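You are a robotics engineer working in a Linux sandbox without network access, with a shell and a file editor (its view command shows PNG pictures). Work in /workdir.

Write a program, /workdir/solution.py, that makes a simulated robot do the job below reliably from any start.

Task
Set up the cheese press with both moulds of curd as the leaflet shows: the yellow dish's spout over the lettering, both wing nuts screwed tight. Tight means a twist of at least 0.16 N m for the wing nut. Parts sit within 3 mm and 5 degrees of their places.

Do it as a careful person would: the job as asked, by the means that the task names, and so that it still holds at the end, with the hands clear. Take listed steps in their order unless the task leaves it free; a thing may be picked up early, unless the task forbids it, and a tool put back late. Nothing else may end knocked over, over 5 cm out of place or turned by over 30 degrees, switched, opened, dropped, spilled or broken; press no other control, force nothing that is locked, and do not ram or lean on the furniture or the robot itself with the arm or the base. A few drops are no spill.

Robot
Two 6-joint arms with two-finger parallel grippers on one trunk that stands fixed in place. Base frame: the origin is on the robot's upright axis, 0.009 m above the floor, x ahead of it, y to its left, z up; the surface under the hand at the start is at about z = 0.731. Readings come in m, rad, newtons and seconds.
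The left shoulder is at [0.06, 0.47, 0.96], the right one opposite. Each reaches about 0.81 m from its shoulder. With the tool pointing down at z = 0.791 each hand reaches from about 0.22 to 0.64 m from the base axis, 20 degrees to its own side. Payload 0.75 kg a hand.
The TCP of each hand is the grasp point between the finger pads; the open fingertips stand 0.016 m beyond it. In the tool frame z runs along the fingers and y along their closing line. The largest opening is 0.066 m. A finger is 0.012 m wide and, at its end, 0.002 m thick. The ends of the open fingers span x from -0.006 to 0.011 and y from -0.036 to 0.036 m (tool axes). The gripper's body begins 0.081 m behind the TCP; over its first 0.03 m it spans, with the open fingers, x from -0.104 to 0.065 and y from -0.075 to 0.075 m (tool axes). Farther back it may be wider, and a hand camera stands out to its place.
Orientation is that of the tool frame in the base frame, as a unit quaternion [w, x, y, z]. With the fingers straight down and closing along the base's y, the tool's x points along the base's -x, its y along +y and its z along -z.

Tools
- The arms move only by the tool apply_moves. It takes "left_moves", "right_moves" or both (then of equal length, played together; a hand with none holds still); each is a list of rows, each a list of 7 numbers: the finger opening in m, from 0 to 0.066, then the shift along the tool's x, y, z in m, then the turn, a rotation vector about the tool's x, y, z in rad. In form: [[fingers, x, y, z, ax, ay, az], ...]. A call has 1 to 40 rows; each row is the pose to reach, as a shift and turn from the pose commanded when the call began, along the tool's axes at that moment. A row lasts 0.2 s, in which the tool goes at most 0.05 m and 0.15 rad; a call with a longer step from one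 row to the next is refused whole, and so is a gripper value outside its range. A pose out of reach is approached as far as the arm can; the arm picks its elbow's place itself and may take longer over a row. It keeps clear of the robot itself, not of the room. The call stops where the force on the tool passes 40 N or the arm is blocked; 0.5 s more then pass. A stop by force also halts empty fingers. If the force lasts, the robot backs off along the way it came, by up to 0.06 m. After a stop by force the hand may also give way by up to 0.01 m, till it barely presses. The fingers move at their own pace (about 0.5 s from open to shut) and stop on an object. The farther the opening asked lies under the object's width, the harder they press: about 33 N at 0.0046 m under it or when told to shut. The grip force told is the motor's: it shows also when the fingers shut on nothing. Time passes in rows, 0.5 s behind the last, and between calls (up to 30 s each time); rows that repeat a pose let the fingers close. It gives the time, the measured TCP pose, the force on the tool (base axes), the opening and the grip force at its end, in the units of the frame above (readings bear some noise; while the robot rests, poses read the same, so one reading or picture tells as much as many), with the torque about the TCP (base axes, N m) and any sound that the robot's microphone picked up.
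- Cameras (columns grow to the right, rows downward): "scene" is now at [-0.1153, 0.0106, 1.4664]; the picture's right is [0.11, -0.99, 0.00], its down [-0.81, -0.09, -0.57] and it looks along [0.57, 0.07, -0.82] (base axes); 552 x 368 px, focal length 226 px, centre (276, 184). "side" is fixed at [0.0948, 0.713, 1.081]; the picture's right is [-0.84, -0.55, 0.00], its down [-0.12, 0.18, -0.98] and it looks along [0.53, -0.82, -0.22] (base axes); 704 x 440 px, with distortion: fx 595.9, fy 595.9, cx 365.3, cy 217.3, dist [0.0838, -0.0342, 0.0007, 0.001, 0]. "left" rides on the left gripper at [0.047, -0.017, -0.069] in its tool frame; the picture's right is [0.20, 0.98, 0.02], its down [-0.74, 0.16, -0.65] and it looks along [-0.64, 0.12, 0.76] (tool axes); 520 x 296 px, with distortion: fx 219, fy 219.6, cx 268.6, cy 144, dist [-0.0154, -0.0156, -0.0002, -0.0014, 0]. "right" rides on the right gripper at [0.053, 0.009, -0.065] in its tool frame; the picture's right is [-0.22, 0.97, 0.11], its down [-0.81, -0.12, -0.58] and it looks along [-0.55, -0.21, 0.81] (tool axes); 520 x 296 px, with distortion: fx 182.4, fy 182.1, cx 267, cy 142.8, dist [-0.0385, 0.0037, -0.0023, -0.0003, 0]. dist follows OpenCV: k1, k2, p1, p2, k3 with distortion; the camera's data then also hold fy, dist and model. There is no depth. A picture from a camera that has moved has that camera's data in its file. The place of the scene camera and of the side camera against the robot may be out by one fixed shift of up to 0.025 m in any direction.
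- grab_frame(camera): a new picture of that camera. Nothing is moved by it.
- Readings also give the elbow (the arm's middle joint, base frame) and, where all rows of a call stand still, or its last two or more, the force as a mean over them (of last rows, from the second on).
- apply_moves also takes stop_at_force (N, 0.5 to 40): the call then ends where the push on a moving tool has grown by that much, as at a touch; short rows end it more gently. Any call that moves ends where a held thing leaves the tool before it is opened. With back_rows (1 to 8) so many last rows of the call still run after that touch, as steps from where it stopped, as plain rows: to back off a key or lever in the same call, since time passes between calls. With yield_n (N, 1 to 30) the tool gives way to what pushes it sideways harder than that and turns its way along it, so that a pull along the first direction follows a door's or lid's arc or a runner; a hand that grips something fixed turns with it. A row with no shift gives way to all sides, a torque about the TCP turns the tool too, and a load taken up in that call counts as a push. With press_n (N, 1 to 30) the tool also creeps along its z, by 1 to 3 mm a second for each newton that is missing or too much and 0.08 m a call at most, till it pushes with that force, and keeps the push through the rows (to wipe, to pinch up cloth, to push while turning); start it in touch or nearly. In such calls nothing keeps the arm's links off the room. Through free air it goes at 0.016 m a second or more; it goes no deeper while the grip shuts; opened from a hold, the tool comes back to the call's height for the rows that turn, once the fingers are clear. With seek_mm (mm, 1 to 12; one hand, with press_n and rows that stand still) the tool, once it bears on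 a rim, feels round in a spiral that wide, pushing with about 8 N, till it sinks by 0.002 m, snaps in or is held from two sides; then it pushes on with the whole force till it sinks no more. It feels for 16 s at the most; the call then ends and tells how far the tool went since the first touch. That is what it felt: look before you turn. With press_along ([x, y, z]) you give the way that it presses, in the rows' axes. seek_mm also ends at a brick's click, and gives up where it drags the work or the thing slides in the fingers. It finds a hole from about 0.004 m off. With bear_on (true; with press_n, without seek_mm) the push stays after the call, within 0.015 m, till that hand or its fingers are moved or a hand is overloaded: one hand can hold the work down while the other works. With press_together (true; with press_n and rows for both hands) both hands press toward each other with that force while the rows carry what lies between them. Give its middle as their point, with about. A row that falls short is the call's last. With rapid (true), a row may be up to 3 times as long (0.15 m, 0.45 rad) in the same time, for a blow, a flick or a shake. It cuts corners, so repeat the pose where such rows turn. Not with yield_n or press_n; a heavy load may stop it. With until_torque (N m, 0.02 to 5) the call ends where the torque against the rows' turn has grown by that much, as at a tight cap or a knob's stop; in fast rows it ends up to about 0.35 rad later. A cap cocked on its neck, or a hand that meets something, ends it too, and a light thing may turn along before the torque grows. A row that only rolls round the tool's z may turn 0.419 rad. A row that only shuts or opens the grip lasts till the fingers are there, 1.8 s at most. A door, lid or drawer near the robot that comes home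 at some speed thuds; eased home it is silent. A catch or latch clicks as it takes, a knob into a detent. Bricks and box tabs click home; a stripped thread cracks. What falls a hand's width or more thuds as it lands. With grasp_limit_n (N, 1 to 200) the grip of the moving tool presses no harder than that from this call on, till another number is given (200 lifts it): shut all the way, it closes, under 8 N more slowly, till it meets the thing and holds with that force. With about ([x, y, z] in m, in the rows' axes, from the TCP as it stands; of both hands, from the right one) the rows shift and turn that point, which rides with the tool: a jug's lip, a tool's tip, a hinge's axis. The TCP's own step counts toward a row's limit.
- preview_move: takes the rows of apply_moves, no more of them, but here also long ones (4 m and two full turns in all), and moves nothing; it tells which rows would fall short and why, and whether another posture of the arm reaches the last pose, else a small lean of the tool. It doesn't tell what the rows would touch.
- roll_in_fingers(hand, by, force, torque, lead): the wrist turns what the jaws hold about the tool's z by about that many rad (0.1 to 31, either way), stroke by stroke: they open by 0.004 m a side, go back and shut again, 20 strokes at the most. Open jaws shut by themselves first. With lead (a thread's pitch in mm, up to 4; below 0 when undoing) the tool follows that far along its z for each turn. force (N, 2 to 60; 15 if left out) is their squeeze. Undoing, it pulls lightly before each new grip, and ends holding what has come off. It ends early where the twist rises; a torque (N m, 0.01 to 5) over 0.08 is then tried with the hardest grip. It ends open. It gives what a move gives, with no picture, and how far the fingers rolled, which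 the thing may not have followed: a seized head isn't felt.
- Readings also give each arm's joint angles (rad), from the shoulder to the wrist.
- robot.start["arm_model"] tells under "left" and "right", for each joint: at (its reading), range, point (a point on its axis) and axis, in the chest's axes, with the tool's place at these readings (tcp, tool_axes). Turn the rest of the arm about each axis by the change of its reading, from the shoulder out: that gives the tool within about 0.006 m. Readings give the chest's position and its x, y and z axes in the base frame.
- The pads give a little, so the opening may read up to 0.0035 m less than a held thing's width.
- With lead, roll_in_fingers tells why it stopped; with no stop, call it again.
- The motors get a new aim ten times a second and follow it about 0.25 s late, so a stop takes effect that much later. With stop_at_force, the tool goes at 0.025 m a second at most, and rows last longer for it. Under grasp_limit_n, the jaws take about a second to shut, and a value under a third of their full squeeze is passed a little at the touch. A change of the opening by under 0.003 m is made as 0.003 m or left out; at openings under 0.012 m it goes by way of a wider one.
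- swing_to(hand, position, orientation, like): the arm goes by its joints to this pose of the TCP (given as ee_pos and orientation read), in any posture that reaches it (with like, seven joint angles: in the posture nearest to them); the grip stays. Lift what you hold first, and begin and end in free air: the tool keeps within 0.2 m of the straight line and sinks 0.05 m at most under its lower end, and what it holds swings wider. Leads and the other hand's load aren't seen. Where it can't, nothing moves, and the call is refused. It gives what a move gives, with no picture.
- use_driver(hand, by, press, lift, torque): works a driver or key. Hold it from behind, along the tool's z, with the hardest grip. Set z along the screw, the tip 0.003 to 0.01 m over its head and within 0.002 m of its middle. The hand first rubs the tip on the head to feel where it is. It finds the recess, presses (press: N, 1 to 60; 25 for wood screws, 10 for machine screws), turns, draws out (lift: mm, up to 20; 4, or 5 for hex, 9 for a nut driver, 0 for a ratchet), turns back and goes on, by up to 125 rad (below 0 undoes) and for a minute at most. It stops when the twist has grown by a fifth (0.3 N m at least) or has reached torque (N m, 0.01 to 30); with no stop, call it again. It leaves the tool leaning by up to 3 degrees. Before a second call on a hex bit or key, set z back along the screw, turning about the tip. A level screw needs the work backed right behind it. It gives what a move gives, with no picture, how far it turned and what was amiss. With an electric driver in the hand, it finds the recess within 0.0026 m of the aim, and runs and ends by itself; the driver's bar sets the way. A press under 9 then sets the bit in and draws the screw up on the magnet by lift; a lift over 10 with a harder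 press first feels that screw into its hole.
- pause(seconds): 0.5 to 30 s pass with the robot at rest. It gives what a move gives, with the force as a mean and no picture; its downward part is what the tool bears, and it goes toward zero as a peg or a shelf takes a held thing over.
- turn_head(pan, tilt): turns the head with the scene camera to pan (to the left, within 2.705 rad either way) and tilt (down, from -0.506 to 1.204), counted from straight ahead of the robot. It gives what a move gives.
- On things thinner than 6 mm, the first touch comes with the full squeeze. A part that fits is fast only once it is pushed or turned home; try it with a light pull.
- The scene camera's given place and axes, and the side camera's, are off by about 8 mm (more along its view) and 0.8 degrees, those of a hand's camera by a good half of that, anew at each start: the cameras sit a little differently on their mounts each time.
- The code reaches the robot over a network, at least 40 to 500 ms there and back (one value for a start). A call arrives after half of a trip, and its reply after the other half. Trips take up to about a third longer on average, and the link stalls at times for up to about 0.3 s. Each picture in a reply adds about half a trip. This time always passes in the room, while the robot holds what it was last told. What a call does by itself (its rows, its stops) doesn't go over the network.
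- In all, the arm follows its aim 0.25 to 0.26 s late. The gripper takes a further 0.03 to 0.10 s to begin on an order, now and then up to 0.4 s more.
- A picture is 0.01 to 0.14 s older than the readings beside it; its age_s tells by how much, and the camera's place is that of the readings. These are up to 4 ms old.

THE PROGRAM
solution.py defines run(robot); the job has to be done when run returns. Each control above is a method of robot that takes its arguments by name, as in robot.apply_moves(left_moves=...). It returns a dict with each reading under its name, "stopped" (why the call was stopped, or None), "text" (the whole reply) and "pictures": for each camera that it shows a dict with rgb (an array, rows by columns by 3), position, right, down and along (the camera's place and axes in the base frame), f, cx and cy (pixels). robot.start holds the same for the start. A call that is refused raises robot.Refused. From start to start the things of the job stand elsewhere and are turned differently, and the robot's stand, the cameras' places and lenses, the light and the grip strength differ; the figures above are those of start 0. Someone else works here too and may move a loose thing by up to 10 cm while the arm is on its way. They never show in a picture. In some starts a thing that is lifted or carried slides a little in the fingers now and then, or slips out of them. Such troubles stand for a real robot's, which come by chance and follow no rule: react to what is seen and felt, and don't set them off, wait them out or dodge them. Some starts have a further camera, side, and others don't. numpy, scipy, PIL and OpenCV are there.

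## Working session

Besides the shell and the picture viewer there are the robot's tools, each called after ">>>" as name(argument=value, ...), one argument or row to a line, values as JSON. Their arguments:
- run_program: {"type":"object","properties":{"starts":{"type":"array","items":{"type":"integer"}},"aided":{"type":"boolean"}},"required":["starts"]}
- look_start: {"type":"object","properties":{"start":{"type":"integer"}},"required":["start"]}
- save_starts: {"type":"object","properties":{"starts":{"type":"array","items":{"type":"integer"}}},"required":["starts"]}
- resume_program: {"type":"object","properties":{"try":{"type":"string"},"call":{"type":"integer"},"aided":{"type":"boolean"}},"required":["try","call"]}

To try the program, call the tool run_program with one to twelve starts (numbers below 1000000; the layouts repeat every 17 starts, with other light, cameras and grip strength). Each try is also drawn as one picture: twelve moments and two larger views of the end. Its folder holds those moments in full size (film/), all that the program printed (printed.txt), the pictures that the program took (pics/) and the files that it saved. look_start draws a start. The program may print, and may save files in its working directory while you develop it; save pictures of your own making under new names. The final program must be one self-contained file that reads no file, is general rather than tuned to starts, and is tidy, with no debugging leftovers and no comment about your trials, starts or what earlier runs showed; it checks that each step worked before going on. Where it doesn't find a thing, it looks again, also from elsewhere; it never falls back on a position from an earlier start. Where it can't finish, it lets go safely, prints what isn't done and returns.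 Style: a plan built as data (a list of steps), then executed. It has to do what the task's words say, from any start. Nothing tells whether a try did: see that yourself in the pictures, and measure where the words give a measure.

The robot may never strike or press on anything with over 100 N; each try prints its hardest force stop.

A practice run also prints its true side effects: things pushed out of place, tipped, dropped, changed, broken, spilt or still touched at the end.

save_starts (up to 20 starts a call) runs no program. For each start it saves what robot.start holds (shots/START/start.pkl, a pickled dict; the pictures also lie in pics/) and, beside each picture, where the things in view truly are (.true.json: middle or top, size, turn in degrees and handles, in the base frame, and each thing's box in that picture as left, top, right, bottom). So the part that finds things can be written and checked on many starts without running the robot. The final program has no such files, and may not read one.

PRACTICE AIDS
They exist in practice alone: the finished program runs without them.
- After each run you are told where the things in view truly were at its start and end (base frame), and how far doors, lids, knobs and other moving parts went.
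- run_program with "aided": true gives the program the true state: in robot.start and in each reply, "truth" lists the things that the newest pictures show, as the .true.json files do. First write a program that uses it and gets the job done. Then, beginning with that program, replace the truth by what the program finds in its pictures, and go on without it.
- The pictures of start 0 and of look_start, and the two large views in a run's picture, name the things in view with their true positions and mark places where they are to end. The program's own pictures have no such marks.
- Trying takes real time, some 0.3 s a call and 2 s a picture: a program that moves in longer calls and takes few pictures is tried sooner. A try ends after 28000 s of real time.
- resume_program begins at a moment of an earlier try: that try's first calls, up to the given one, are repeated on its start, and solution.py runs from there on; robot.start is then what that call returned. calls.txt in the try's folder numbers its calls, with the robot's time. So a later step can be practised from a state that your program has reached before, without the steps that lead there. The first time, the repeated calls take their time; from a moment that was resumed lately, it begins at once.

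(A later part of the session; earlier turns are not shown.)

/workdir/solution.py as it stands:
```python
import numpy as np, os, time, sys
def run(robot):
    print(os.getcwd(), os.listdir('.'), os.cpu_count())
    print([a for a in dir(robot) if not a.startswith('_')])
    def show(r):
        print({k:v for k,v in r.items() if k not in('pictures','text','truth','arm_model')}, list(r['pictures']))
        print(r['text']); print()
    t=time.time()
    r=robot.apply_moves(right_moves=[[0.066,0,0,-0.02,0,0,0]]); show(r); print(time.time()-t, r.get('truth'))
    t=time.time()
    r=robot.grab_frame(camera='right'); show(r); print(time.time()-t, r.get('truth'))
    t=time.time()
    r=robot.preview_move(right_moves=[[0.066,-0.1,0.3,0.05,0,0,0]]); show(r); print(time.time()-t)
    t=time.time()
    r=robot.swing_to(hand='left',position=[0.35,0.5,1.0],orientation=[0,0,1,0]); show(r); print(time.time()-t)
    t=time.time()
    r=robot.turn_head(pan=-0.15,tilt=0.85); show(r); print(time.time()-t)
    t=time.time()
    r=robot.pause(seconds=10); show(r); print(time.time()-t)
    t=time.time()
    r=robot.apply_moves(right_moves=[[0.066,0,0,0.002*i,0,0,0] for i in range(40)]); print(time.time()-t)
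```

View /workdir/runs/002_start0/film.png

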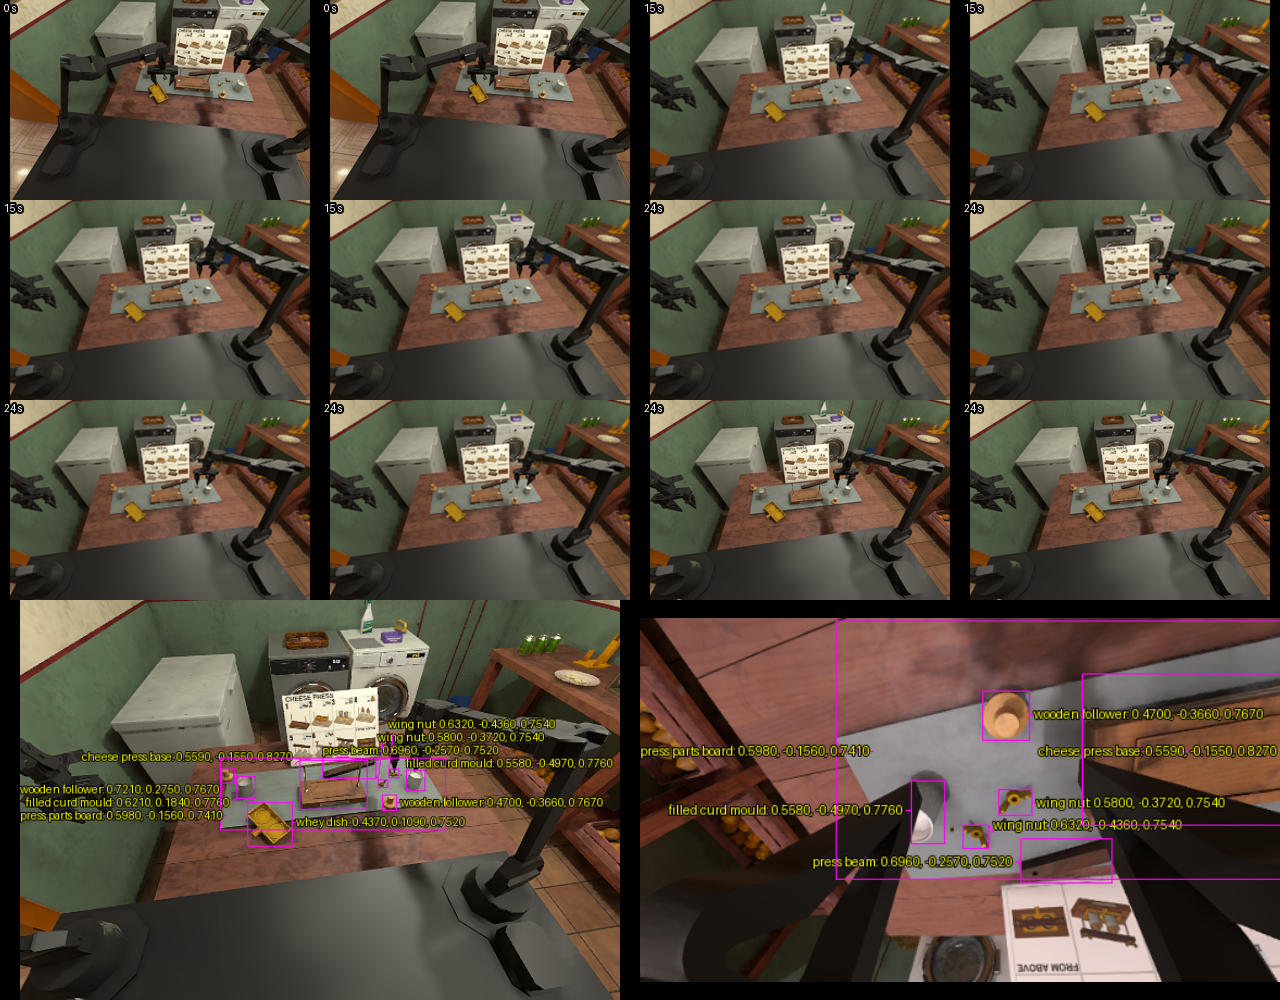

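```bash
cd /workdir; mkdir -p src exp; cat > exp/lib0.py <<'E'
import pickle, time
import numpy as np, cv2
from scipy.spatial.transform import Rotation as Rot
SIDE = {"left": 1.0, "right": -1.0}
UPPER, FORE, HAND = np.hypot(0.06, 0.3), 0.3, 0.1998
BEND = np.arctan2(0.06, 0.3)
Q_LO = np.array([-3.054, -1.815, 0.035, -3.054, -1.832, -3.054])
Q_HI = np.array([3.054, 1.221, 3.106, 3.054, 2.199, 3.054])
def rot(v): return cv2.Rodrigues(np.asarray(v, float))[0]
def rotvec(R): return Rot.from_matrix(R).as_rotvec()
def rz(a): return rot([0,0,a])
def ry(a): return rot([0,a,0])
def rx(a): return rot([a,0,0])
def pose(R=np.eye(3), p=(0,0,0)):
    T=np.eye(4); T[:3,:3]=R; T[:3,3]=p; return T
def inv(T): return pose(T[:3,:3].T, -T[:3,:3].T@T[:3,3])
def unit(v): return np.asarray(v,float)/np.linalg.norm(v)
def shoulder(h): return np.array([0.06,0.47*SIDE[h],0.96])
def fk(h,q):
    R=rz(q[0])@ry(q[1]); p=shoulder(h)+R@[0.06,0,0.3]
    R=R@ry(q[2]); p=p+R[:,2]*FORE
    R=R@rz(q[3])@ry(q[4])@rz(q[5])
    return pose(R,p+R[:,2]*HAND)
def ik(h,T):
    w=T[:3,3]-HAND*T[:3,2]-shoulder(h); d=np.linalg.norm(w)
    if d>UPPER+FORE-0.004: return None
    q0=np.arctan2(w[1],w[0]); e=np.arccos((d*d-UPPER**2-FORE**2)/(2*UPPER*FORE))
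    a=np.arctan2(np.hypot(w[0],w[1]),w[2])-np.arctan2(FORE*np.sin(e),UPPER+FORE*np.cos(e))
    q1,q2=a-BEND,e+BEND
    M=(rz(q0)@ry(q1+q2)).T@T[:3,:3]
    q=np.array([q0,q1,q2,np.arctan2(M[1,2],M[0,2]),np.arccos(M[2,2]),np.arctan2(M[2,1],-M[2,0])])
    return q if np.all(q>Q_LO) and np.all(q<Q_HI) else None
def signs(h): return np.array([-SIDE[h],1,1,-SIDE[h],1,-SIDE[h]])
def tool(h,p,yaw=0.,lean=0.,az=None):
    """yaw from the radial direction; lean outward."""
    r=np.asarray(p)-shoulder(h); a=np.arctan2(r[1],r[0])
    if az is None: az=a
    return pose(rz(az)@ry(-lean)@rz(a-az+yaw)@ry(np.pi),p)
class Bot:
    def __init__(s,robot):
        s.robot=robot; s.r=robot.start; s.log=[]; s.shots=[]; s.n=0
        s.cmd={h:s.read(h) for h in SIDE}; s.grip={h:0.066 for h in SIDE}
        s.truth=robot.start.get('truth')
    def read(s,h):
        w,x,y,z=s.r[h+'_orientation']; return pose(Rot.from_quat([x,y,z,w]).as_matrix(),s.r[h+'_ee_pos'])
    def q(s,h): return np.delete(s.r[h+'_joint angles'],2)*signs(h)
    def take(s,r,what):
        s.n+=1; s.r=r; s.truth=r.get('truth',s.truth)
        s.log.append(dict(n=s.n,what=what,cmd={h:s.cmd[h].copy() for h in SIDE},r={k:v for k,v in r.items() if k not in('pictures','text')})); return r
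    def call(s,name,**k): return s.take(getattr(s.robot,name)(**k),name)
    def swing(s,h,T):
        q=ik(h,T)
        if q is None: print('no ik'); return None
        x,y,z,w=Rot.from_matrix(T[:3,:3]).as_quat()
        try: r=s.robot.swing_to(hand=h,position=T[:3,3].tolist(),orientation=[w,x,y,z],like=np.insert(q*signs(h),2,0).tolist())
        except s.robot.Refused as e: s.n+=1; print('refused',e); return None
        s.cmd[h]=T.copy(); return s.take(r,'swing')
    def path(s,h,Ts,grip=None,**k):
        if grip is not None: s.grip[h]=grip
        for i in range(0,len(Ts),40):
            rows=[]
            for T in Ts[i:i+40]:
                D=inv(s.cmd[h])@T; rows.append([s.grip[h],*map(float,D[:3,3]),*map(float,rotvec(D[:3,:3]))])
            r=s.robot.apply_moves(**{h+'_moves':rows},**k); s.cmd[h]=T.copy(); s.take(r,'move')
            if r['stopped']: print('stopped',r['stopped']); s.cmd[h]=s.read(h); break
        return r
    def line(s,h,T,grip=None,step=0.03,turn=0.12,hold=0,**k):
        A=s.cmd[h]; v=rotvec(A[:3,:3].T@T[:3,:3]); d=T[:3,3]-A[:3,3]
        n=int(max(1,np.ceil(np.linalg.norm(d)/step),np.ceil(np.linalg.norm(v)/turn)))
        return s.path(h,[pose(A[:3,:3]@rot(v*t),A[:3,3]+d*t) for t in np.arange(1,n+1)/n]+[T]*hold,grip,**k)
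    def shot(s,cam,tag=''):
        r=s.robot.grab_frame(camera=cam); s.n+=1; s.truth=r.get('truth',s.truth)
        p=dict(r['pictures'][cam],cam=cam,tag=tag,n=s.n,truth=r.get('truth'),r={k:v for k,v in s.r.items() if k not in('pictures','text','truth')},cmd={h:s.cmd[h].copy() for h in SIDE})
        s.shots.append(p); return p
    def save(s): pickle.dump(dict(log=s.log,shots=s.shots),open('data.pkl','wb'))
def campose(p): return pose(np.array([p['right'],p['down'],p['along']]).T,p['position'])
E
cat > exp/e1.py <<'E'
def run(robot):
    b=Bot(robot)
    truth=robot.start['truth']
    get=lambda n:[t for t in truth if t['name']==n]
    mount={h:inv(b.read(h))@campose(robot.start['pictures'][h]) for h in SIDE}
    park={h:tool(h,[0.3,0.6*SIDE[h],1.02]) for h in SIDE}
    for h in SIDE: b.swing(h,park[h])
    b.shot('scene'); b.shot('side')
    def view(h,p,dist,yaw,lean,tag,zmin,ray=(-0.12,0,1)):
        T=tool(h,p,np.radians(yaw),np.radians(lean))
        T[:3,3]=np.array(p)-T[:3,:3]@(mount[h][:3,3]+dist*unit(ray))
        if T[2,3]<zmin: T[2,3]=zmin
        if ik(h,T) is None: print('skip',tag,yaw,lean); return
        if b.swing(h,T) is not None:
            b.call('pause',seconds=0.5); b.shot(h,tag)
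    def up(h):
        T=b.cmd[h].copy(); T[2,3]=1.0; T[:2,3]+=0.04*unit((shoulder(h)-T[:3,3])[:2]); b.swing(h,T)
    def orbit(h,t,dist,tag,clear=0.04):
        p=t['centre']; top=max(t['foot_top_z'][1],t['foot_top_z'][0]+0.05)
        view(h,p,0.3,0,10,tag,top+clear)
        for yaw,lean in [(0,0),(0,25),(0,45),(45,10),(90,10),(90,35),(130,20),(165,20),(165,45),(90,20),(0,10),(-45,20),(-90,10),(-130,30)]:
            view(h,p,dist,yaw,lean,tag,top+clear)
        up(h)
    orbit('left',get('whey dish')[0],0.17,'dish')
    orbit('left',max(get('wooden follower'),key=lambda t:t['centre'][1]),0.13,'follower')
    orbit('left',get('cheese press base')[0],0.21,'base')
    b.swing('left',park['left'])
    orbit('right',min(get('filled curd mould'),key=lambda t:t['centre'][1]),0.15,'mould')
    orbit('right',min(get('wing nut'),key=lambda t:t['centre'][0]),0.12,'nut',0.02)
    orbit('right',get('cheese press base')[0],0.21,'base')
    b.swing('right',tool('right',[0.45,-0.3,1.0],0.3,0.2))
    for g in [0.066,0.05,0.035,0.02,0.01,0.0,0.066]:
        b.line('right',b.cmd['right'],g,hold=3); b.shot('right','fingers'); b.shot('side','fingers')
    b.save()
E
cat exp/lib0.py exp/e1.py > solution.py
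python3 - <<'E'
import sys; sys.path.insert(0,'/workdir/exp')
from lib0 import *
np.set_printoptions(precision=4,suppress=True,linewidth=150)
class R: pass
for s in range(17):
    R.start=pickle.load(open(f'/workdir/shots/{s}/start.pkl','rb')); b=Bot(R)
    for h in SIDE:
        D=inv(b.read(h))@fk(h,b.q(h)); M=inv(b.read(h))@campose(R.start['pictures'][h]); p=R.start['pictures'][h]
        print(s,h,D[:3,3],rotvec(D[:3,:3]),M[:3,3],M[:3,2],p['f'],p['rgb'].shape)
    p=R.start['pictures']['scene'];print('   scene',p['position'],p['f'],p['rgb'].shape,p.get('dist'))
E
```

```text
0 left [-0.0001 -0.0006  0.0001] [ 0.0004  0.0012 -0.0001] [ 0.0451 -0.0167 -0.0694] [-0.6433  0.1144  0.7569] 219.0 (296, 520, 3)
0 right [-0.0007  0.0002  0.    ] [-0.0005 -0.0015 -0.0013] [ 0.0522  0.0094 -0.0656] [-0.5453 -0.215   0.8103] 182.4 (296, 520, 3)
   scene [-0.1153  0.0106  1.4664] 225.7 (368, 552, 3) None
1 left [-0.0001 -0.0002 -0.0001] [-0.001   0.001   0.0012] [ 0.0454 -0.0168 -0.0685] [-0.5557  0.1222  0.8224] 152.6 (296, 520, 3)
1 right [-0.0001  0.0005  0.0002] [-0.0009  0.0024 -0.0009] [ 0.0546  0.0213 -0.0708] [-0.5321 -0.1196  0.8382] 149.9 (296, 520, 3)
   scene [-0.106  -0.0059  1.4766] 253.0 (368, 552, 3) None
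2 left [-0.0003  0.      0.0008] [-0.0007 -0.0002  0.001 ] [ 0.0546 -0.0123 -0.0687] [-0.546   0.2086  0.8114] 140.3 (296, 520, 3)
2 right [-0.0004  0.0003 -0.0005] [-0.0005 -0.0009 -0.    ] [ 0.0537  0.0113 -0.0691] [-0.5323 -0.0991  0.8408] 164.2 (296, 520, 3)
   scene [-0.1146 -0.0363  1.4743] 282.5 (368, 552, 3) None
3 left [ 0.0001 -0.0005 -0.0001] [0.0016 0.0011 0.0011] [ 0.053  -0.0106 -0.0698] [-0.5922  0.1862  0.784 ] 144.7 (296, 520, 3)
3 right [-0.0004  0.0003  0.0002] [-0.0003  0.0006 -0.0003] [ 0.051   0.0179 -0.0682] [-0.5489 -0.1779  0.8168] 130.2 (296, 520, 3)
   scene [-0.1192  0.0161  1.4633] 217.3 (368, 552, 3) None
4 left [-0.0003  0.0001 -0.    ] [-0.0003  0.0004 -0.0011] [ 0.0553 -0.0156 -0.0697] [-0.5223  0.0917  0.8478] 169.3 (296, 520, 3)
4 right [-0.0004  0.0004 -0.0002] [-0.0007 -0.0002 -0.    ] [ 0.0423  0.0175 -0.0654] [-0.5996 -0.1963  0.7758] 190.5 (296, 520, 3)
   scene [-0.1247  0.0086  1.4574] 207.3 (368, 552, 3) None
5 left [ 0.0002 -0.0007  0.0005] [0.0009 0.0026 0.001 ] [ 0.0517 -0.0197 -0.0692] [-0.52    0.1796  0.835 ] 131.8 (296, 520, 3)
5 right [-0.0005  0.     -0.0001] [-0.0012 -0.0004  0.001 ] [ 0.0564  0.0158 -0.0711] [-0.5607 -0.1527  0.8139] 154.6 (296, 520, 3)
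   scene [-0.1188 -0.0276  1.4666] 214.0 (368, 552, 3) None
6 left [-0.0001 -0.0005 -0.0002] [ 0.0002 -0.0001  0.002 ] [ 0.0497 -0.012  -0.0703] [-0.5912  0.1647  0.7895] 158.8 (296, 520, 3)
6 right [-0.0002  0.0006  0.0005] [-0.0003  0.0027  0.001 ] [ 0.0491  0.0129 -0.0663] [-0.5204 -0.1888  0.8328] 159.1 (296, 520, 3)
   scene [-0.0968 -0.0092  1.4906] 250.7 (368, 552, 3) None
7 left [-0.0001 -0.0004  0.0001] [0.0006 0.0018 0.001 ] [ 0.0534 -0.0072 -0.067 ] [-0.6189  0.2365  0.7489] 180.5 (296, 520, 3)
7 right [-0.0002  0.0003  0.0002] [ 0.0004  0.0024 -0.001 ] [ 0.0457  0.019  -0.0694] [-0.6225 -0.1715  0.7636] 222.3 (296, 520, 3)
   scene [-0.1199 -0.0126  1.4621] 270.5 (368, 552, 3) None
8 left [-0.0003 -0.0003 -0.0002] [-0.0011  0.0005  0.002 ] [ 0.0498 -0.017  -0.065 ] [-0.5657  0.0901  0.8196] 151.1 (296, 520, 3)
8 right [ 0.0001  0.0006 -0.0003] [-0.0005  0.0014 -0.001 ] [ 0.0508  0.01   -0.0678] [-0.5863 -0.1654  0.7931] 233.9 (296, 520, 3)
   scene [-0.109  -0.0243  1.4765] 270.7 (368, 552, 3) None
9 left [ 0.0005 -0.0006  0.0008] [0.0006 0.0019 0.0013] [ 0.0503 -0.0178 -0.0697] [-0.5873  0.193   0.786 ] 139.3 (296, 520, 3)
9 right [ 0.      0.0007 -0.0002] [ 0.      0.0013 -0.0022] [ 0.0519  0.019  -0.0687] [-0.6168 -0.1241  0.7774] 153.1 (296, 520, 3)
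   scene [-0.1213  0.0013  1.46  ] 254.5 (368, 552, 3) None
10 left [-0.0004 -0.0004 -0.    ] [-0.0004  0.0009 -0.001 ] [ 0.0533 -0.0141 -0.0667] [-0.5597  0.1341  0.8176] 191.7 (296, 520, 3)
10 right [-0.0005 -0.0003  0.0004] [-0.      0.0008 -0.002 ] [ 0.0527  0.0153 -0.0669] [-0.6169 -0.1652  0.7696] 141.9 (296, 520, 3)
   scene [-0.1022 -0.0102  1.4824] 212.9 (368, 552, 3) None
11 left [-0.0003 -0.0005 -0.0002] [0.0018 0.0004 0.    ] [ 0.0491 -0.0175 -0.0692] [-0.5691  0.1393  0.8103] 132.7 (296, 520, 3)
11 right [-0.0001  0.0003 -0.0001] [-0.0018  0.0012 -0.0001] [ 0.0545  0.0191 -0.0706] [-0.6305 -0.1015  0.7695] 155.6 (296, 520, 3)
   scene [-0.1164 -0.0253  1.4683] 263.7 (368, 552, 3) None
12 left [-0.0001  0.0004 -0.    ] [0.001  0.0004 0.0006] [ 0.0549 -0.0118 -0.0688] [-0.599   0.1644  0.7836] 147.2 (296, 520, 3)
12 right [-0.0004  0.0005  0.    ] [ 0.0011 -0.0007 -0.0021] [ 0.0484  0.0154 -0.069 ] [-0.5902 -0.1362  0.7956] 167.1 (296, 520, 3)
   scene [-0.1055  0.005   1.4773] 241.7 (368, 552, 3) None
13 left [-0.0003 -0.0002  0.0008] [-0.0012  0.0018  0.0008] [ 0.0498 -0.02   -0.0666] [-0.555   0.1268  0.8221] 184.8 (296, 520, 3)
13 right [-0.0006  0.0004  0.0003] [0.0011 0.0021 0.001 ] [ 0.0545  0.0156 -0.0698] [-0.5544 -0.1653  0.8156] 145.5 (296, 520, 3)
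   scene [-0.1136 -0.0245  1.471 ] 281.2 (368, 552, 3) None
14 left [-0.0001 -0.0004  0.0007] [0.0009 0.0024 0.001 ] [ 0.0515 -0.0123 -0.0653] [-0.618   0.2178  0.7553] 163.0 (296, 520, 3)
14 right [-0.0004  0.0002 -0.    ] [ 0.0016  0.0007 -0.    ] [ 0.0473  0.0148 -0.0684] [-0.5672 -0.2003  0.7988] 156.4 (296, 520, 3)
   scene [-0.1103 -0.0003  1.4712] 210.1 (368, 552, 3) None
15 left [-0.0003 -0.0001  0.0002] [ 0.0004  0.0029 -0.001 ] [ 0.0496 -0.0159 -0.0658] [-0.597   0.1685  0.7844] 163.1 (296, 520, 3)
15 right [-0.0002  0.0008  0.0001] [ 0.0016  0.0005 -0.0017] [ 0.0523  0.016  -0.0666] [-0.5391 -0.0949  0.8369] 157.0 (296, 520, 3)
   scene [-0.0989  0.0127  1.4878] 277.6 (368, 552, 3) None
16 left [-0.0003 -0.0003  0.0001] [0.0013 0.0008 0.0007] [ 0.0481 -0.0109 -0.0669] [-0.587   0.1048  0.8027] 196.5 (296, 520, 3)
16 right [0.0001 0.0003 0.0006] [ 0.0019  0.0005 -0.001 ] [ 0.0522  0.0079 -0.0711] [-0.5044 -0.1785  0.8447] 139.3 (296, 520, 3)
   scene [-0.1173 -0.0089  1.4642] 279.5 (368, 552, 3) None
```

>>> run_program(
  starts=[13,6],
  aided=true,
)

```text
start 13: the program ran to its end; ended at 320 s after 261 calls; force stops 0; side effects: none; picture: runs/003_start13/film.png
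truly, at the start (base frame, m): whey dish middle [0.388, 0.114, 0.764], turned -149.0 degrees; filled curd mould middle [0.441, -0.329, 0.789], turned -147.0 degrees; wooden follower middle [0.651, 0.1, 0.779], turned -21.0 degrees; filled curd mould middle [0.5, -0.495, 0.789], turned 154.0 degrees; wooden follower middle [0.555, 0.127, 0.779], turned 46.0 degrees; press beam middle [0.619, -0.122, 0.764], turned 90.0 degrees; wing nut middle [0.533, -0.321, 0.766], turned 23.0 degrees; wing nut middle [0.597, -0.509, 0.766], turned -63.0 degrees; cheese press base middle [0.507, -0.134, 0.841], turned -92.0 degrees; press parts board middle [0.547, -0.136, 0.752], turned -92.0 degrees; oak tile frame middle [0.362, -0.128, 0.661], turned -92.0 degrees; tile parts board middle [0.402, -0.129, 0.651], turned -92.0 degrees
truly, at the end (base frame, m): whey dish middle [0.388, 0.114, 0.764], turned -149.0 degrees; filled curd mould middle [0.422, -0.412, 0.789], turned -139.0 degrees; wooden follower middle [0.602, 0.039, 0.779], turned -21.0 degrees; filled curd mould middle [0.5, -0.495, 0.789], turned 154.0 degrees; wooden follower middle [0.555, 0.127, 0.779], turned 46.0 degrees; press beam middle [0.675, -0.151, 0.764], turned 76.0 degrees; wing nut middle [0.533, -0.321, 0.766], turned 23.0 degrees; wing nut middle [0.597, -0.509, 0.766], turned -63.0 degrees; cheese press base middle [0.337, -0.272, 0.835], turned -70.0 degrees; press parts board middle [0.547, -0.136, 0.752], turned -92.0 degrees; leaflet middle [0.811, -0.137, 0.875], turned -92.0 degrees
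skip follower 0 0
skip base 0 10
skip base 0 0
skip base 0 25
skip base 45 10
skip base 90 10
skip base 130 20
skip base 165 20
skip base 90 20
skip base 0 10
skip base -45 20
skip base -90 10
skip base -130 30
skip base 0 0

start 6: the program ran to its end; ended at 292 s after 246 calls; force stops 0; side effects: none; picture: runs/003_start6/film.png
truly, at the start (base frame, m): whey dish middle [0.446, 0.293, 0.763], turned -67.0 degrees; filled curd mould middle [0.467, -0.259, 0.785], turned 34.0 degrees; wooden follower middle [0.437, 0.079, 0.775], turned -167.0 degrees; filled curd mould middle [0.482, -0.488, 0.785], turned 145.0 degrees; wooden follower middle [0.649, 0.253, 0.775], turned -148.0 degrees; press beam middle [0.658, -0.099, 0.761], turned 87.0 degrees; wing nut middle [0.61, -0.302, 0.763], turned 16.0 degrees; wing nut middle [0.544, -0.374, 0.763], turned -35.0 degrees; cheese press base middle [0.512, -0.085, 0.834], turned -90.0 degrees; press parts board middle [0.55, -0.085, 0.75], turned -90.0 degrees; tile parts board middle [0.405, -0.085, 0.649], turned -90.0 degrees
truly, at the end (base frame, m): whey dish middle [0.446, 0.293, 0.763], turned -67.0 degrees; filled curd mould middle [0.467, -0.259, 0.785], turned 34.0 degrees; wooden follower middle [0.437, 0.079, 0.775], turned -167.0 degrees; filled curd mould middle [0.429, -0.363, 0.785], turned 138.0 degrees; wooden follower middle [0.649, 0.253, 0.775], turned -148.0 degrees; press beam middle [0.658, -0.099, 0.761], turned 87.0 degrees; wing nut middle [0.61, -0.302, 0.763], turned 16.0 degrees; wing nut middle [0.546, -0.371, 0.763], turned -4.0 degrees; cheese press base middle [0.512, -0.085, 0.834], turned -90.0 degrees; press parts board middle [0.55, -0.085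, 0.75], turned -90.0 degrees
skip dish 165 45
skip follower 0 10
skip follower 0 0
skip follower 45 10
skip follower 165 45
skip follower 0 10
skip base 0 10
skip base 0 0
skip base 0 25
skip base 45 10
skip base 90 10
skip base 130 20
skip base 165 20
skip base 90 20
skip base 0 10
skip base -45 20
skip base -90 10
skip base 0 10
skip base 0 0
```

```bash
cd /workdir; cat > exp/mont.py <<'E'
import pickle,sys,cv2,numpy as np
def montage(ims,cols,path,labels=None):
    h=max(i.shape[0] for i in ims); w=max(i.shape[1] for i in ims)
    rows=(len(ims)+cols-1)//cols; out=np.zeros((rows*h,cols*w,3),np.uint8)
    for k,i in enumerate(ims):
        y,x=k//cols*h,k%cols*w; out[y:y+i.shape[0],x:x+i.shape[1]]=i
        if labels: cv2.putText(out,str(labels[k]),(x+3,y+14),0,0.5,(0,255,255),1)
    cv2.imwrite(path,out[...,::-1])
if __name__=='__main__':
    d=pickle.load(open(sys.argv[1]+'/data.pkl','rb'))
    S=[(i,s) for i,s in enumerate(d['shots']) if s['tag'] in sys.argv[2].split(',') and s['cam'] in('left','right')]
    montage([s['rgb'] for i,s in S],int(sys.argv[3]) if len(sys.argv)>3 else 3,'tmp/m.png',[i for i,s in S])
E
python3 - <<'E'
import pickle,numpy as np
for run in ['003_start13','003_start6']:
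    d=pickle.load(open(f'/workdir/runs/{run}/data.pkl','rb'))
    seen=set()
    for i,s in enumerate(d['shots']):
        for t in s['truth']:
            k=(t['name'],tuple(t['centre']))
            if k not in seen and i>1: print(run,i,s['tag'],s['n'],k,t['yaw'],t['tilt'],t['size'],s['r']['left_ee_pos'],s['r']['right_ee_pos'])
            seen.add(k)
E
python3 exp/mont.py runs/003_start13 dish
```

```text
003_start13 2 dish 7 ('cheese press base', (0.507, -0.134, 0.841)) -92.0 0 [0.258, 0.129, 0.173] [0.382, 0.1502, 0.9867] [0.3009, -0.6001, 1.0156]
003_start13 2 dish 7 ('press parts board', (0.547, -0.136, 0.752)) -92.0 0 [0.894, 0.298, 0.02] [0.382, 0.1502, 0.9867] [0.3009, -0.6001, 1.0156]
003_start13 5 dish 16 ('oak tile frame', (0.362, -0.128, 0.661)) -92.0 0 [0.291, 0.176, 0.019] [0.3662, 0.1671, 0.847] [0.3009, -0.6001, 1.0156]
003_start13 17 follower 53 ('leaflet', (0.811, -0.137, 0.875)) -92.0 0 [0.42, 0.193, 0.265] [0.543, 0.1588, 0.9996] [0.3008, -0.6001, 1.0156]
003_start13 27 follower 83 ('wooden follower', (0.602, 0.039, 0.779)) -21.0 0 [0.051, 0.051, 0.05] [0.5827, 0.134, 0.8355] [0.3008, -0.6, 1.0155]
003_start13 53 nut 165 ('cheese press base', (0.495, -0.125, 0.841)) -98.0 0 [0.258, 0.129, 0.173] [0.3017, 0.5999, 1.0152] [0.5519, -0.2984, 0.8159]
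003_start13 54 nut 168 ('cheese press base', (0.49, -0.126, 0.843)) -99.0 3 [0.258, 0.129, 0.173] [0.3016, 0.5999, 1.0152] [0.5259, -0.2806, 0.8113]
003_start13 55 nut 171 ('filled curd mould', (0.407, -0.345, 0.789)) -140.0 0 [0.059, 0.059, 0.07] [0.3016, 0.5999, 1.0152] [0.5094, -0.2941, 0.8173]
003_start13 55 nut 171 ('press beam', (0.675, -0.15, 0.764)) 76.0 0 [0.254, 0.032, 0.02] [0.3016, 0.5999, 1.0152] [0.5094, -0.2941, 0.8173]
003_start13 55 nut 171 ('cheese press base', (0.497, -0.202, 0.841)) -143.0 1 [0.258, 0.129, 0.173] [0.3016, 0.5999, 1.0152] [0.5094, -0.2941, 0.8173]
003_start13 56 nut 174 ('filled curd mould', (0.403, -0.351, 0.789)) -140.0 0 [0.059, 0.059, 0.07] [0.3016, 0.5999, 1.0152] [0.4847, -0.2869, 0.8175]
003_start13 56 nut 174 ('cheese press base', (0.454, -0.195, 0.841)) -124.0 1 [0.258, 0.129, 0.173] [0.3016, 0.5999, 1.0152] [0.4847, -0.2869, 0.8175]
003_start13 57 nut 177 ('filled curd mould', (0.412, -0.381, 0.789)) -152.0 0 [0.059, 0.059, 0.07] [0.3016, 0.5999, 1.0152] [0.4702, -0.3026, 0.8123]
003_start13 57 nut 177 ('cheese press base', (0.335, -0.24, 0.835)) -64.0 4 [0.258, 0.129, 0.173] [0.3016, 0.5999, 1.0152] [0.4702, -0.3026, 0.8123]
003_start13 58 nut 180 ('filled curd mould', (0.421, -0.409, 0.789)) -142.0 0 [0.059, 0.059, 0.07] [0.3016, 0.5999, 1.0152] [0.4676, -0.3047, 0.8257]
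003_start13 58 nut 180 ('press beam', (0.675, -0.151, 0.764)) 76.0 0 [0.254, 0.032, 0.02] [0.3016, 0.5999, 1.0152] [0.4676, -0.3047, 0.8257]
003_start13 58 nut 180 ('cheese press base', (0.337, -0.27, 0.836)) -69.0 5 [0.258, 0.129, 0.173] [0.3016, 0.5999, 1.0152] [0.4676, -0.3047, 0.8257]
003_start13 59 nut 183 ('filled curd mould', (0.422, -0.411, 0.789)) -140.0 0 [0.059, 0.059, 0.07] [0.3016, 0.5999, 1.0152] [0.5121, -0.285, 0.8171]
003_start13 59 nut 183 ('cheese press base', (0.338, -0.271, 0.835)) -69.0 4 [0.258, 0.129, 0.173] [0.3016, 0.5999, 1.0152] [0.5121, -0.285, 0.8171]
003_start13 63 nut 195 ('cheese press base', (0.337, -0.272, 0.835)) -70.0 4 [0.258, 0.129, 0.173] [0.3016, 0.5999, 1.0152] [0.4818, -0.3598, 0.8131]
003_start13 64 base 199 ('filled curd mould', (0.422, -0.412, 0.789)) -139.0 0 [0.059, 0.059, 0.07] [0.3016, 0.5999, 1.0152] [0.499, -0.1601, 1.0599]
003_start6 3 dish 10 ('cheese press base', (0.512, -0.085, 0.834)) -90.0 0 [0.245, 0.122, 0.164] [0.4718, 0.2947, 0.8549] [0.3012, -0.5989, 1.0152]
003_start6 3 dish 10 ('press parts board', (0.55, -0.085, 0.75)) -90.0 0 [0.847, 0.282, 0.019] [0.4718, 0.2947, 0.8549] [0.3012, -0.5989, 1.0152]
003_start6 3 dish 10 ('tile parts board', (0.405, -0.085, 0.649)) -90.0 0 [0.866, 0.289, 0.021] [0.4718, 0.2947, 0.8549] [0.3012, -0.5989, 1.0152]
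003_start6 16 follower 50 ('leaflet', (0.811, -0.04, 0.873)) -89.0 0 [0.42, 0.193, 0.265] [0.6542, 0.2635, 0.8325] [0.3011, -0.5989, 1.0152]
003_start6 31 mould 98 ('filled curd mould', (0.549, -0.429, 0.785)) 150.0 0 [0.056, 0.056, 0.066] [0.3016, 0.6003, 1.0158] [0.5063, -0.5027, 0.8619]
003_start6 46 nut 144 ('filled curd mould', (0.557, -0.426, 0.79)) 150.0 15 [0.056, 0.056, 0.066] [0.3015, 0.6002, 1.0157] [0.5849, -0.3787, 0.8327]
003_start6 47 nut 147 ('filled curd mould', (0.467, -0.26, 0.785)) 34.0 0 [0.056, 0.056, 0.066] [0.3015, 0.6002, 1.0157] [0.5605, -0.3789, 0.8326]
003_start6 47 nut 147 ('filled curd mould', (0.548, -0.429, 0.785)) 151.0 0 [0.056, 0.056, 0.066] [0.3015, 0.6002, 1.0157] [0.5605, -0.3789, 0.8326]
003_start6 48 nut 150 ('filled curd mould', (0.543, -0.434, 0.786)) 156.0 3 [0.056, 0.056, 0.066] [0.3014, 0.6003, 1.0157] [0.5346, -0.3871, 0.8201]
003_start6 48 nut 150 ('wing nut', (0.544, -0.373, 0.763)) -23.0 0 [0.049, 0.02, 0.023] [0.3014, 0.6003, 1.0157] [0.5346, -0.3871, 0.8201]
003_start6 49 nut 153 ('filled curd mould', (0.55, -0.43, 0.785)) 159.0 0 [0.056, 0.056, 0.066] [0.3014, 0.6003, 1.0157] [0.5596, -0.3565, 0.8144]
003_start6 55 nut 171 ('filled curd mould', (0.552, -0.412, 0.785)) 159.0 0 [0.056, 0.056, 0.066] [0.3013, 0.6003, 1.0157] [0.5257, -0.3444, 0.8153]
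003_start6 55 nut 171 ('wing nut', (0.546, -0.371, 0.763)) -4.0 0 [0.049, 0.02, 0.023] [0.3013, 0.6003, 1.0157] [0.5257, -0.3444, 0.8153]
003_start6 56 nut 174 ('filled curd mould', (0.534, -0.431, 0.785)) 145.0 0 [0.056, 0.056, 0.066] [0.3013, 0.6003, 1.0157] [0.5672, -0.3814, 0.8158]
003_start6 57 nut 177 ('filled curd mould', (0.478, -0.423, 0.785)) 132.0 0 [0.056, 0.056, 0.066] [0.3013, 0.6003, 1.0157] [0.5427, -0.4096, 0.8074]
003_start6 58 nut 180 ('filled curd mould', (0.457, -0.392, 0.785)) 132.0 0 [0.056, 0.056, 0.066] [0.3013, 0.6003, 1.0157] [0.5241, -0.4155, 0.814]
003_start6 59 nut 183 ('filled curd mould', (0.429, -0.363, 0.785)) 138.0 0 [0.056, 0.056, 0.066] [0.3013, 0.6003, 1.0157] [0.4914, -0.4054, 0.8115]
```

View /workdir/tmp/m.png

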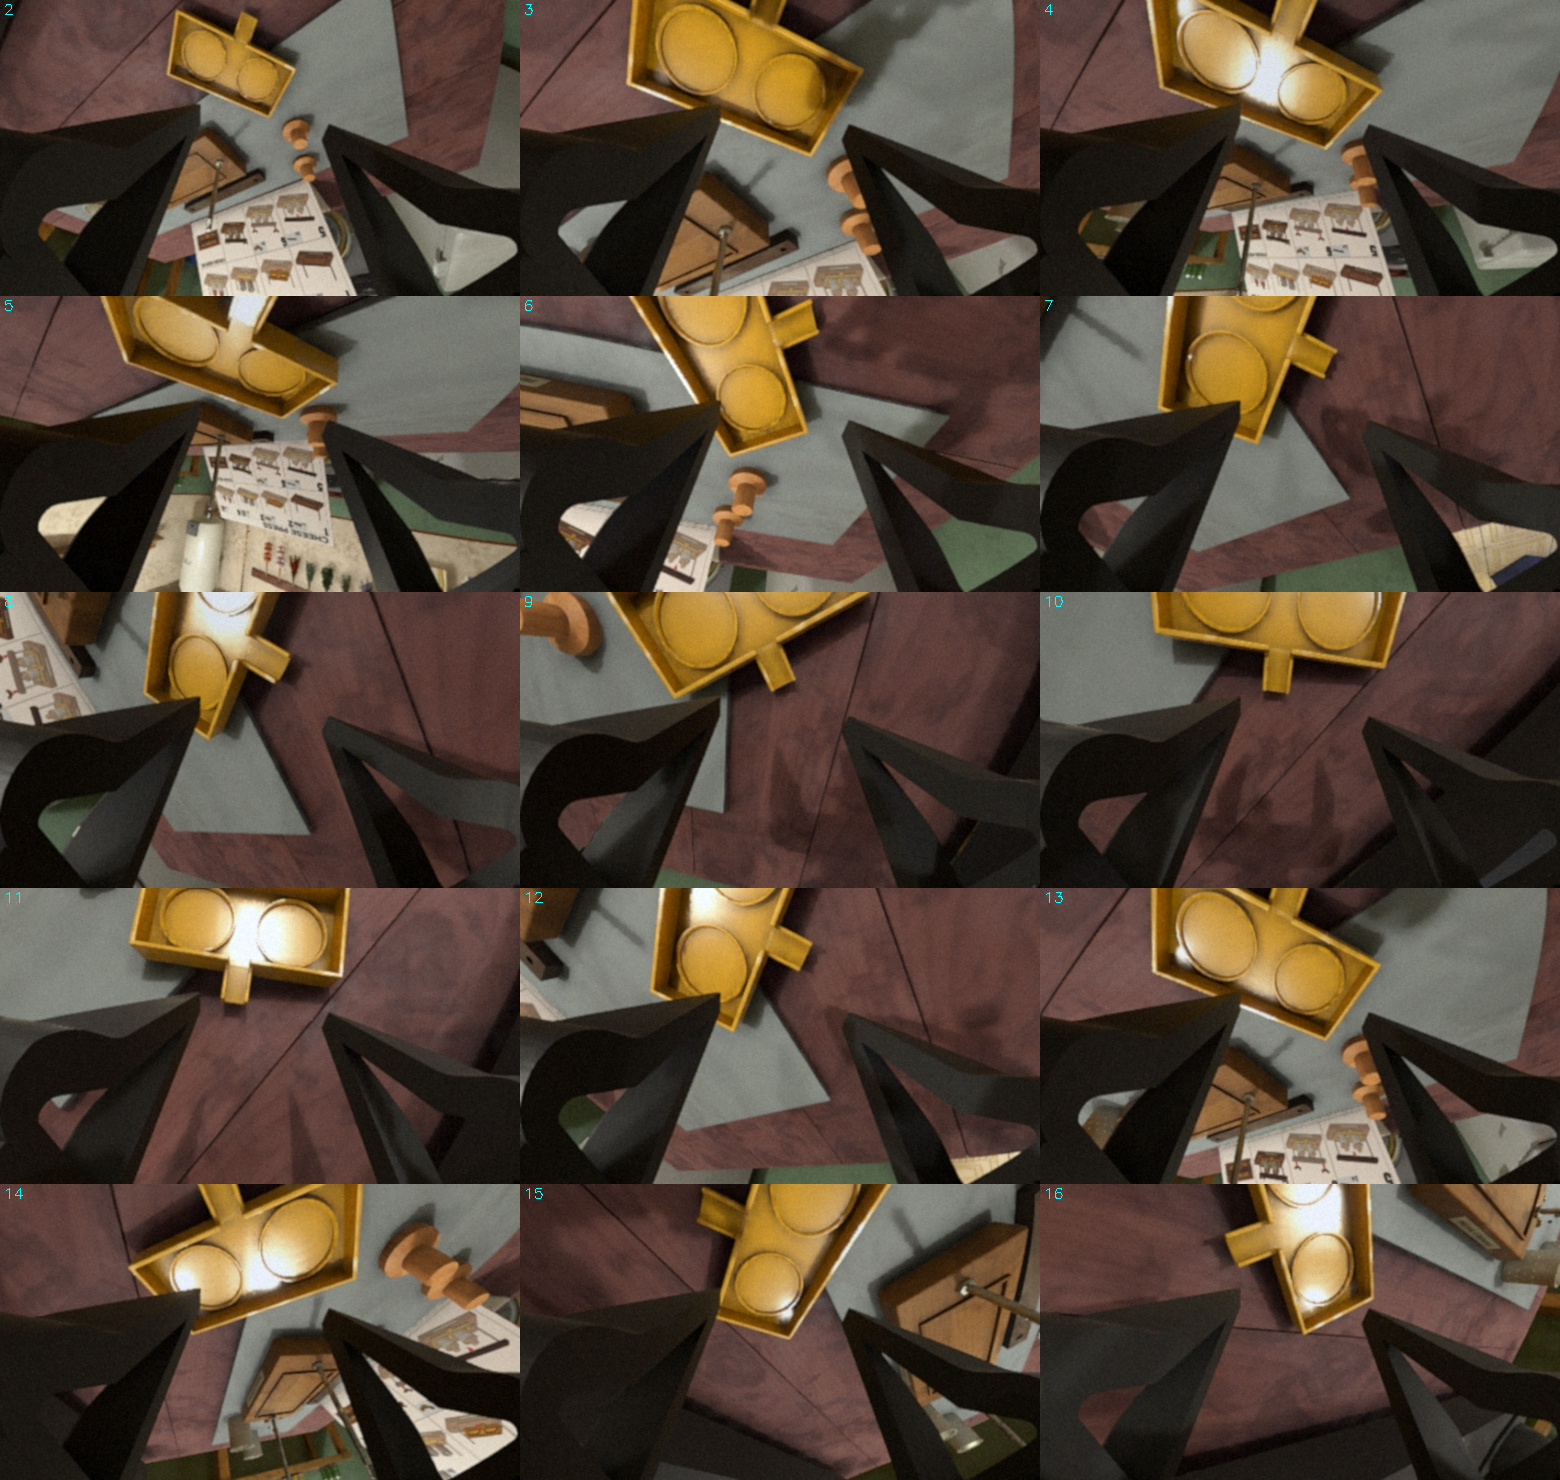

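```bash
cd /workdir; python3 - <<'E'
import sys; sys.path.insert(0,'exp')
from mont import *
d=pickle.load(open('runs/003_start13/data.pkl','rb'))['shots']
e=pickle.load(open('runs/003_start6/data.pkl','rb'))['shots']
print([(i,s['tag']) for i,s in enumerate(d) if i==0 or s['tag']!=d[i-1]['tag']],len(d))
print([(i,s['tag']) for i,s in enumerate(e) if i==0 or s['tag']!=e[i-1]['tag']],len(e))
L=[(d,19),(d,24),(d,33),(d,35),(d,41),(d,48),(d,49),(d,50),(d,52),(e,25),(e,27),(e,62),(e,63),(e,65),(e,68)]
montage([a[i]['rgb'] for a,i in L],3,'tmp/m.png',[i for a,i in L])
E
```

```text
[(0, ''), (2, 'dish'), (17, 'follower'), (31, 'base'), (34, 'mould'), (49, 'nut'), (64, 'base'), (78, 'fingers')] 92
[(0, ''), (2, 'dish'), (16, 'follower'), (26, 'base'), (30, 'mould'), (45, 'nut'), (60, 'base'), (73, 'fingers')] 87
```

View /workdir/tmp/m.png

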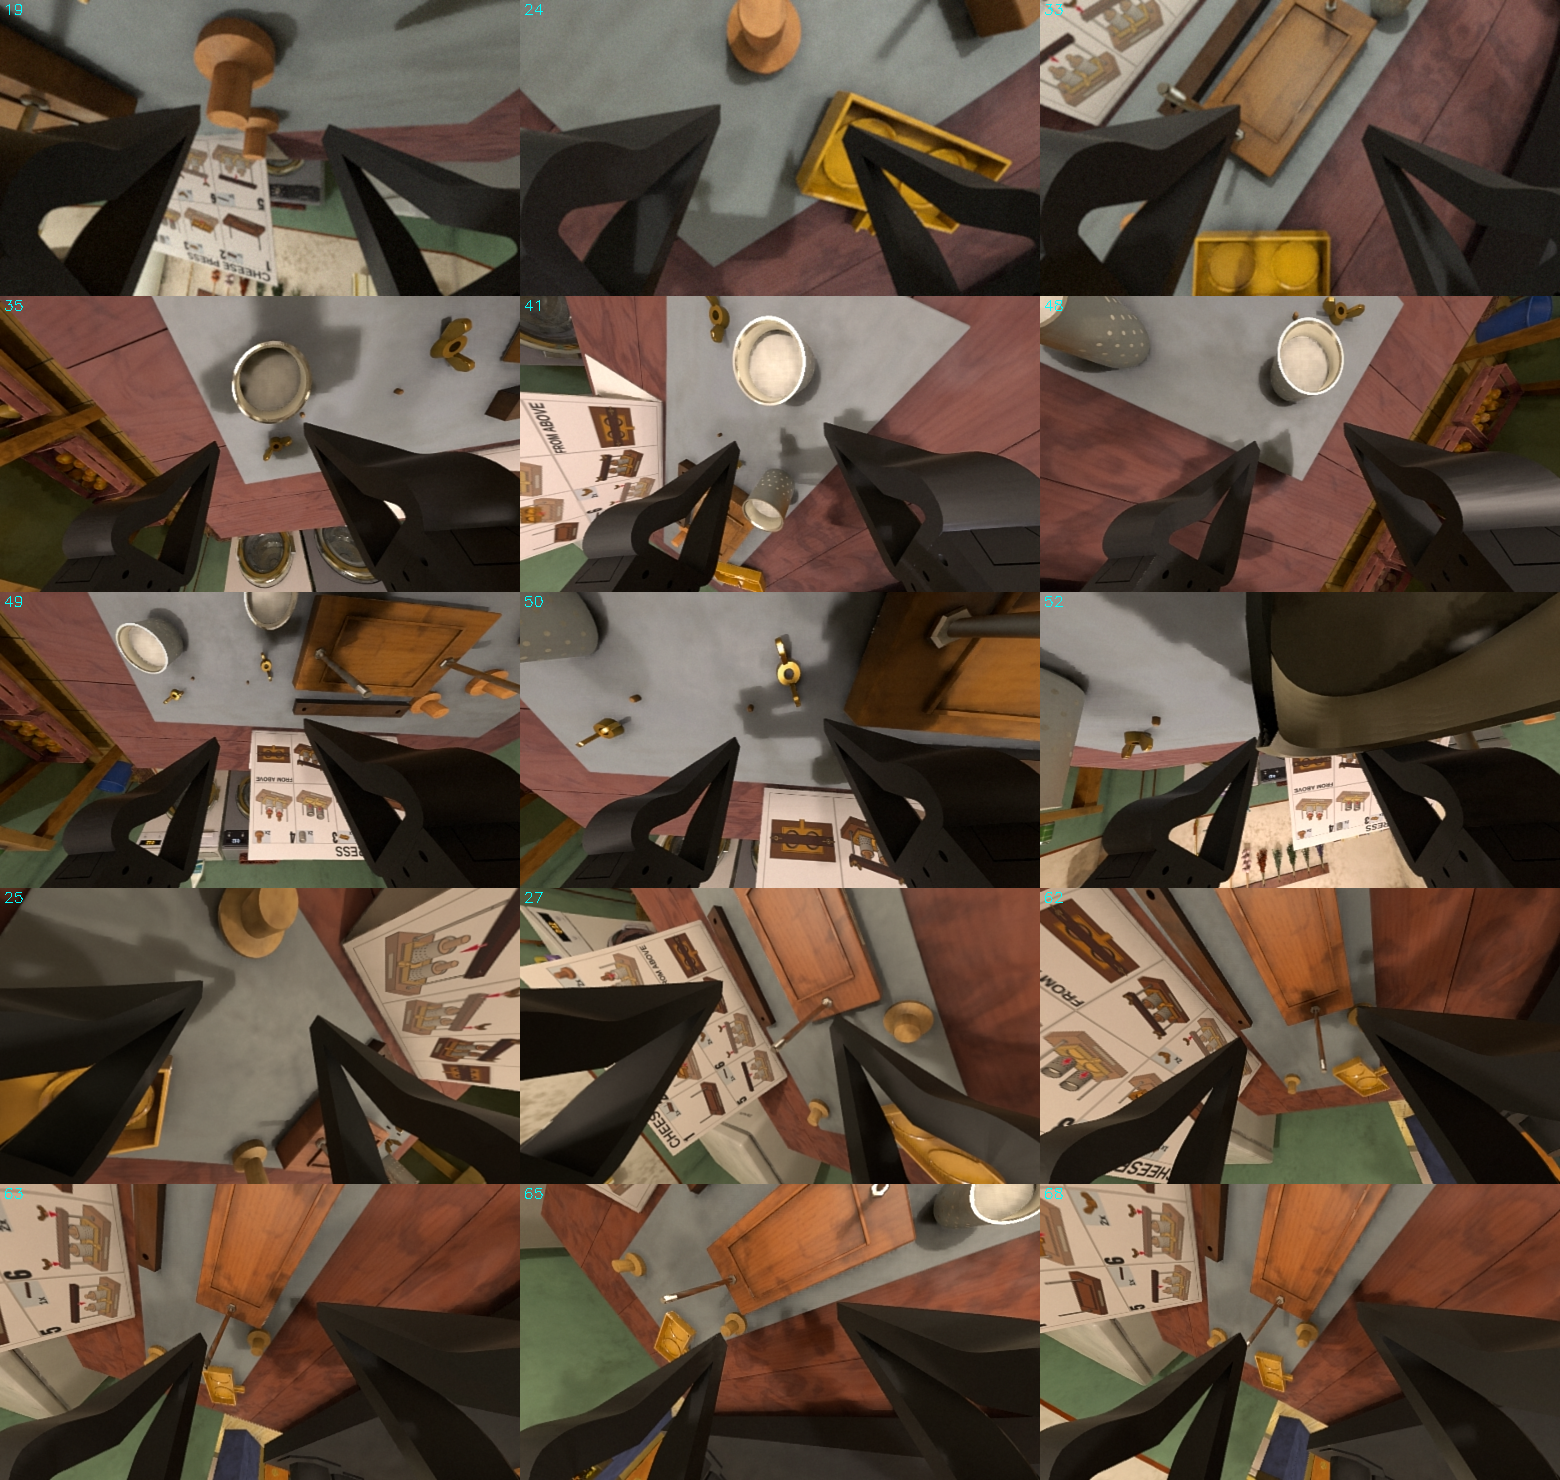

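```bash
cd /workdir; python3 - <<'E'
import sys; sys.path.insert(0,'exp')
from mont import *
import json
d=pickle.load(open('runs/003_start13/data.pkl','rb'))['shots']
e=pickle.load(open('runs/003_start6/data.pkl','rb'))['shots']
def crop(im,cx,cy,r,g=0.7):
    im=cv2.getRectSubPix(im,(2*r,2*r),(int(cx)+.5,int(cy)+.5))
    return (255*(cv2.resize(im,(390,390),interpolation=cv2.INTER_CUBIC)/255.)**g).astype(np.uint8)
L=[]
def side(s): return cv2.imread(f'shots/{s}/pics/000_side.png')[...,::-1].copy()
def box(s,name): return [t['box'] for t in json.load(open(f'shots/{s}/pics/000_side.true.json'))['things'] if t['name']==name]
for s in (8,14):
    b=max(box(s,'wing nut'),key=lambda b:b[2]-b[0]); L.append(crop(side(s),(b[0]+b[2])/2,(b[1]+b[3])/2,25))
L.append(crop(d[50]['rgb'],268,80,40))
L.append(crop(d[33]['rgb'],145,105,40))
L.append(crop(side(0),490,110,100,.45))
L.append(crop(side(15),455,80,100,.45))
L.append(crop(side(13),370,90,100,.45))
L.append(crop(side(6),385,40,50,.45))
L.append(crop(side(10),420,40,70,.45))
L.append(crop(side(14),205,50,80,.45))
L.append(crop(e[25]['rgb'][::-1,::-1].copy(),70,170,75,1))
L.append(crop(d[50]['rgb'][::-1,::-1].copy(),195,60,75,1))
montage(L,4,'tmp/m.png')
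E
```

```text
(no output)
```

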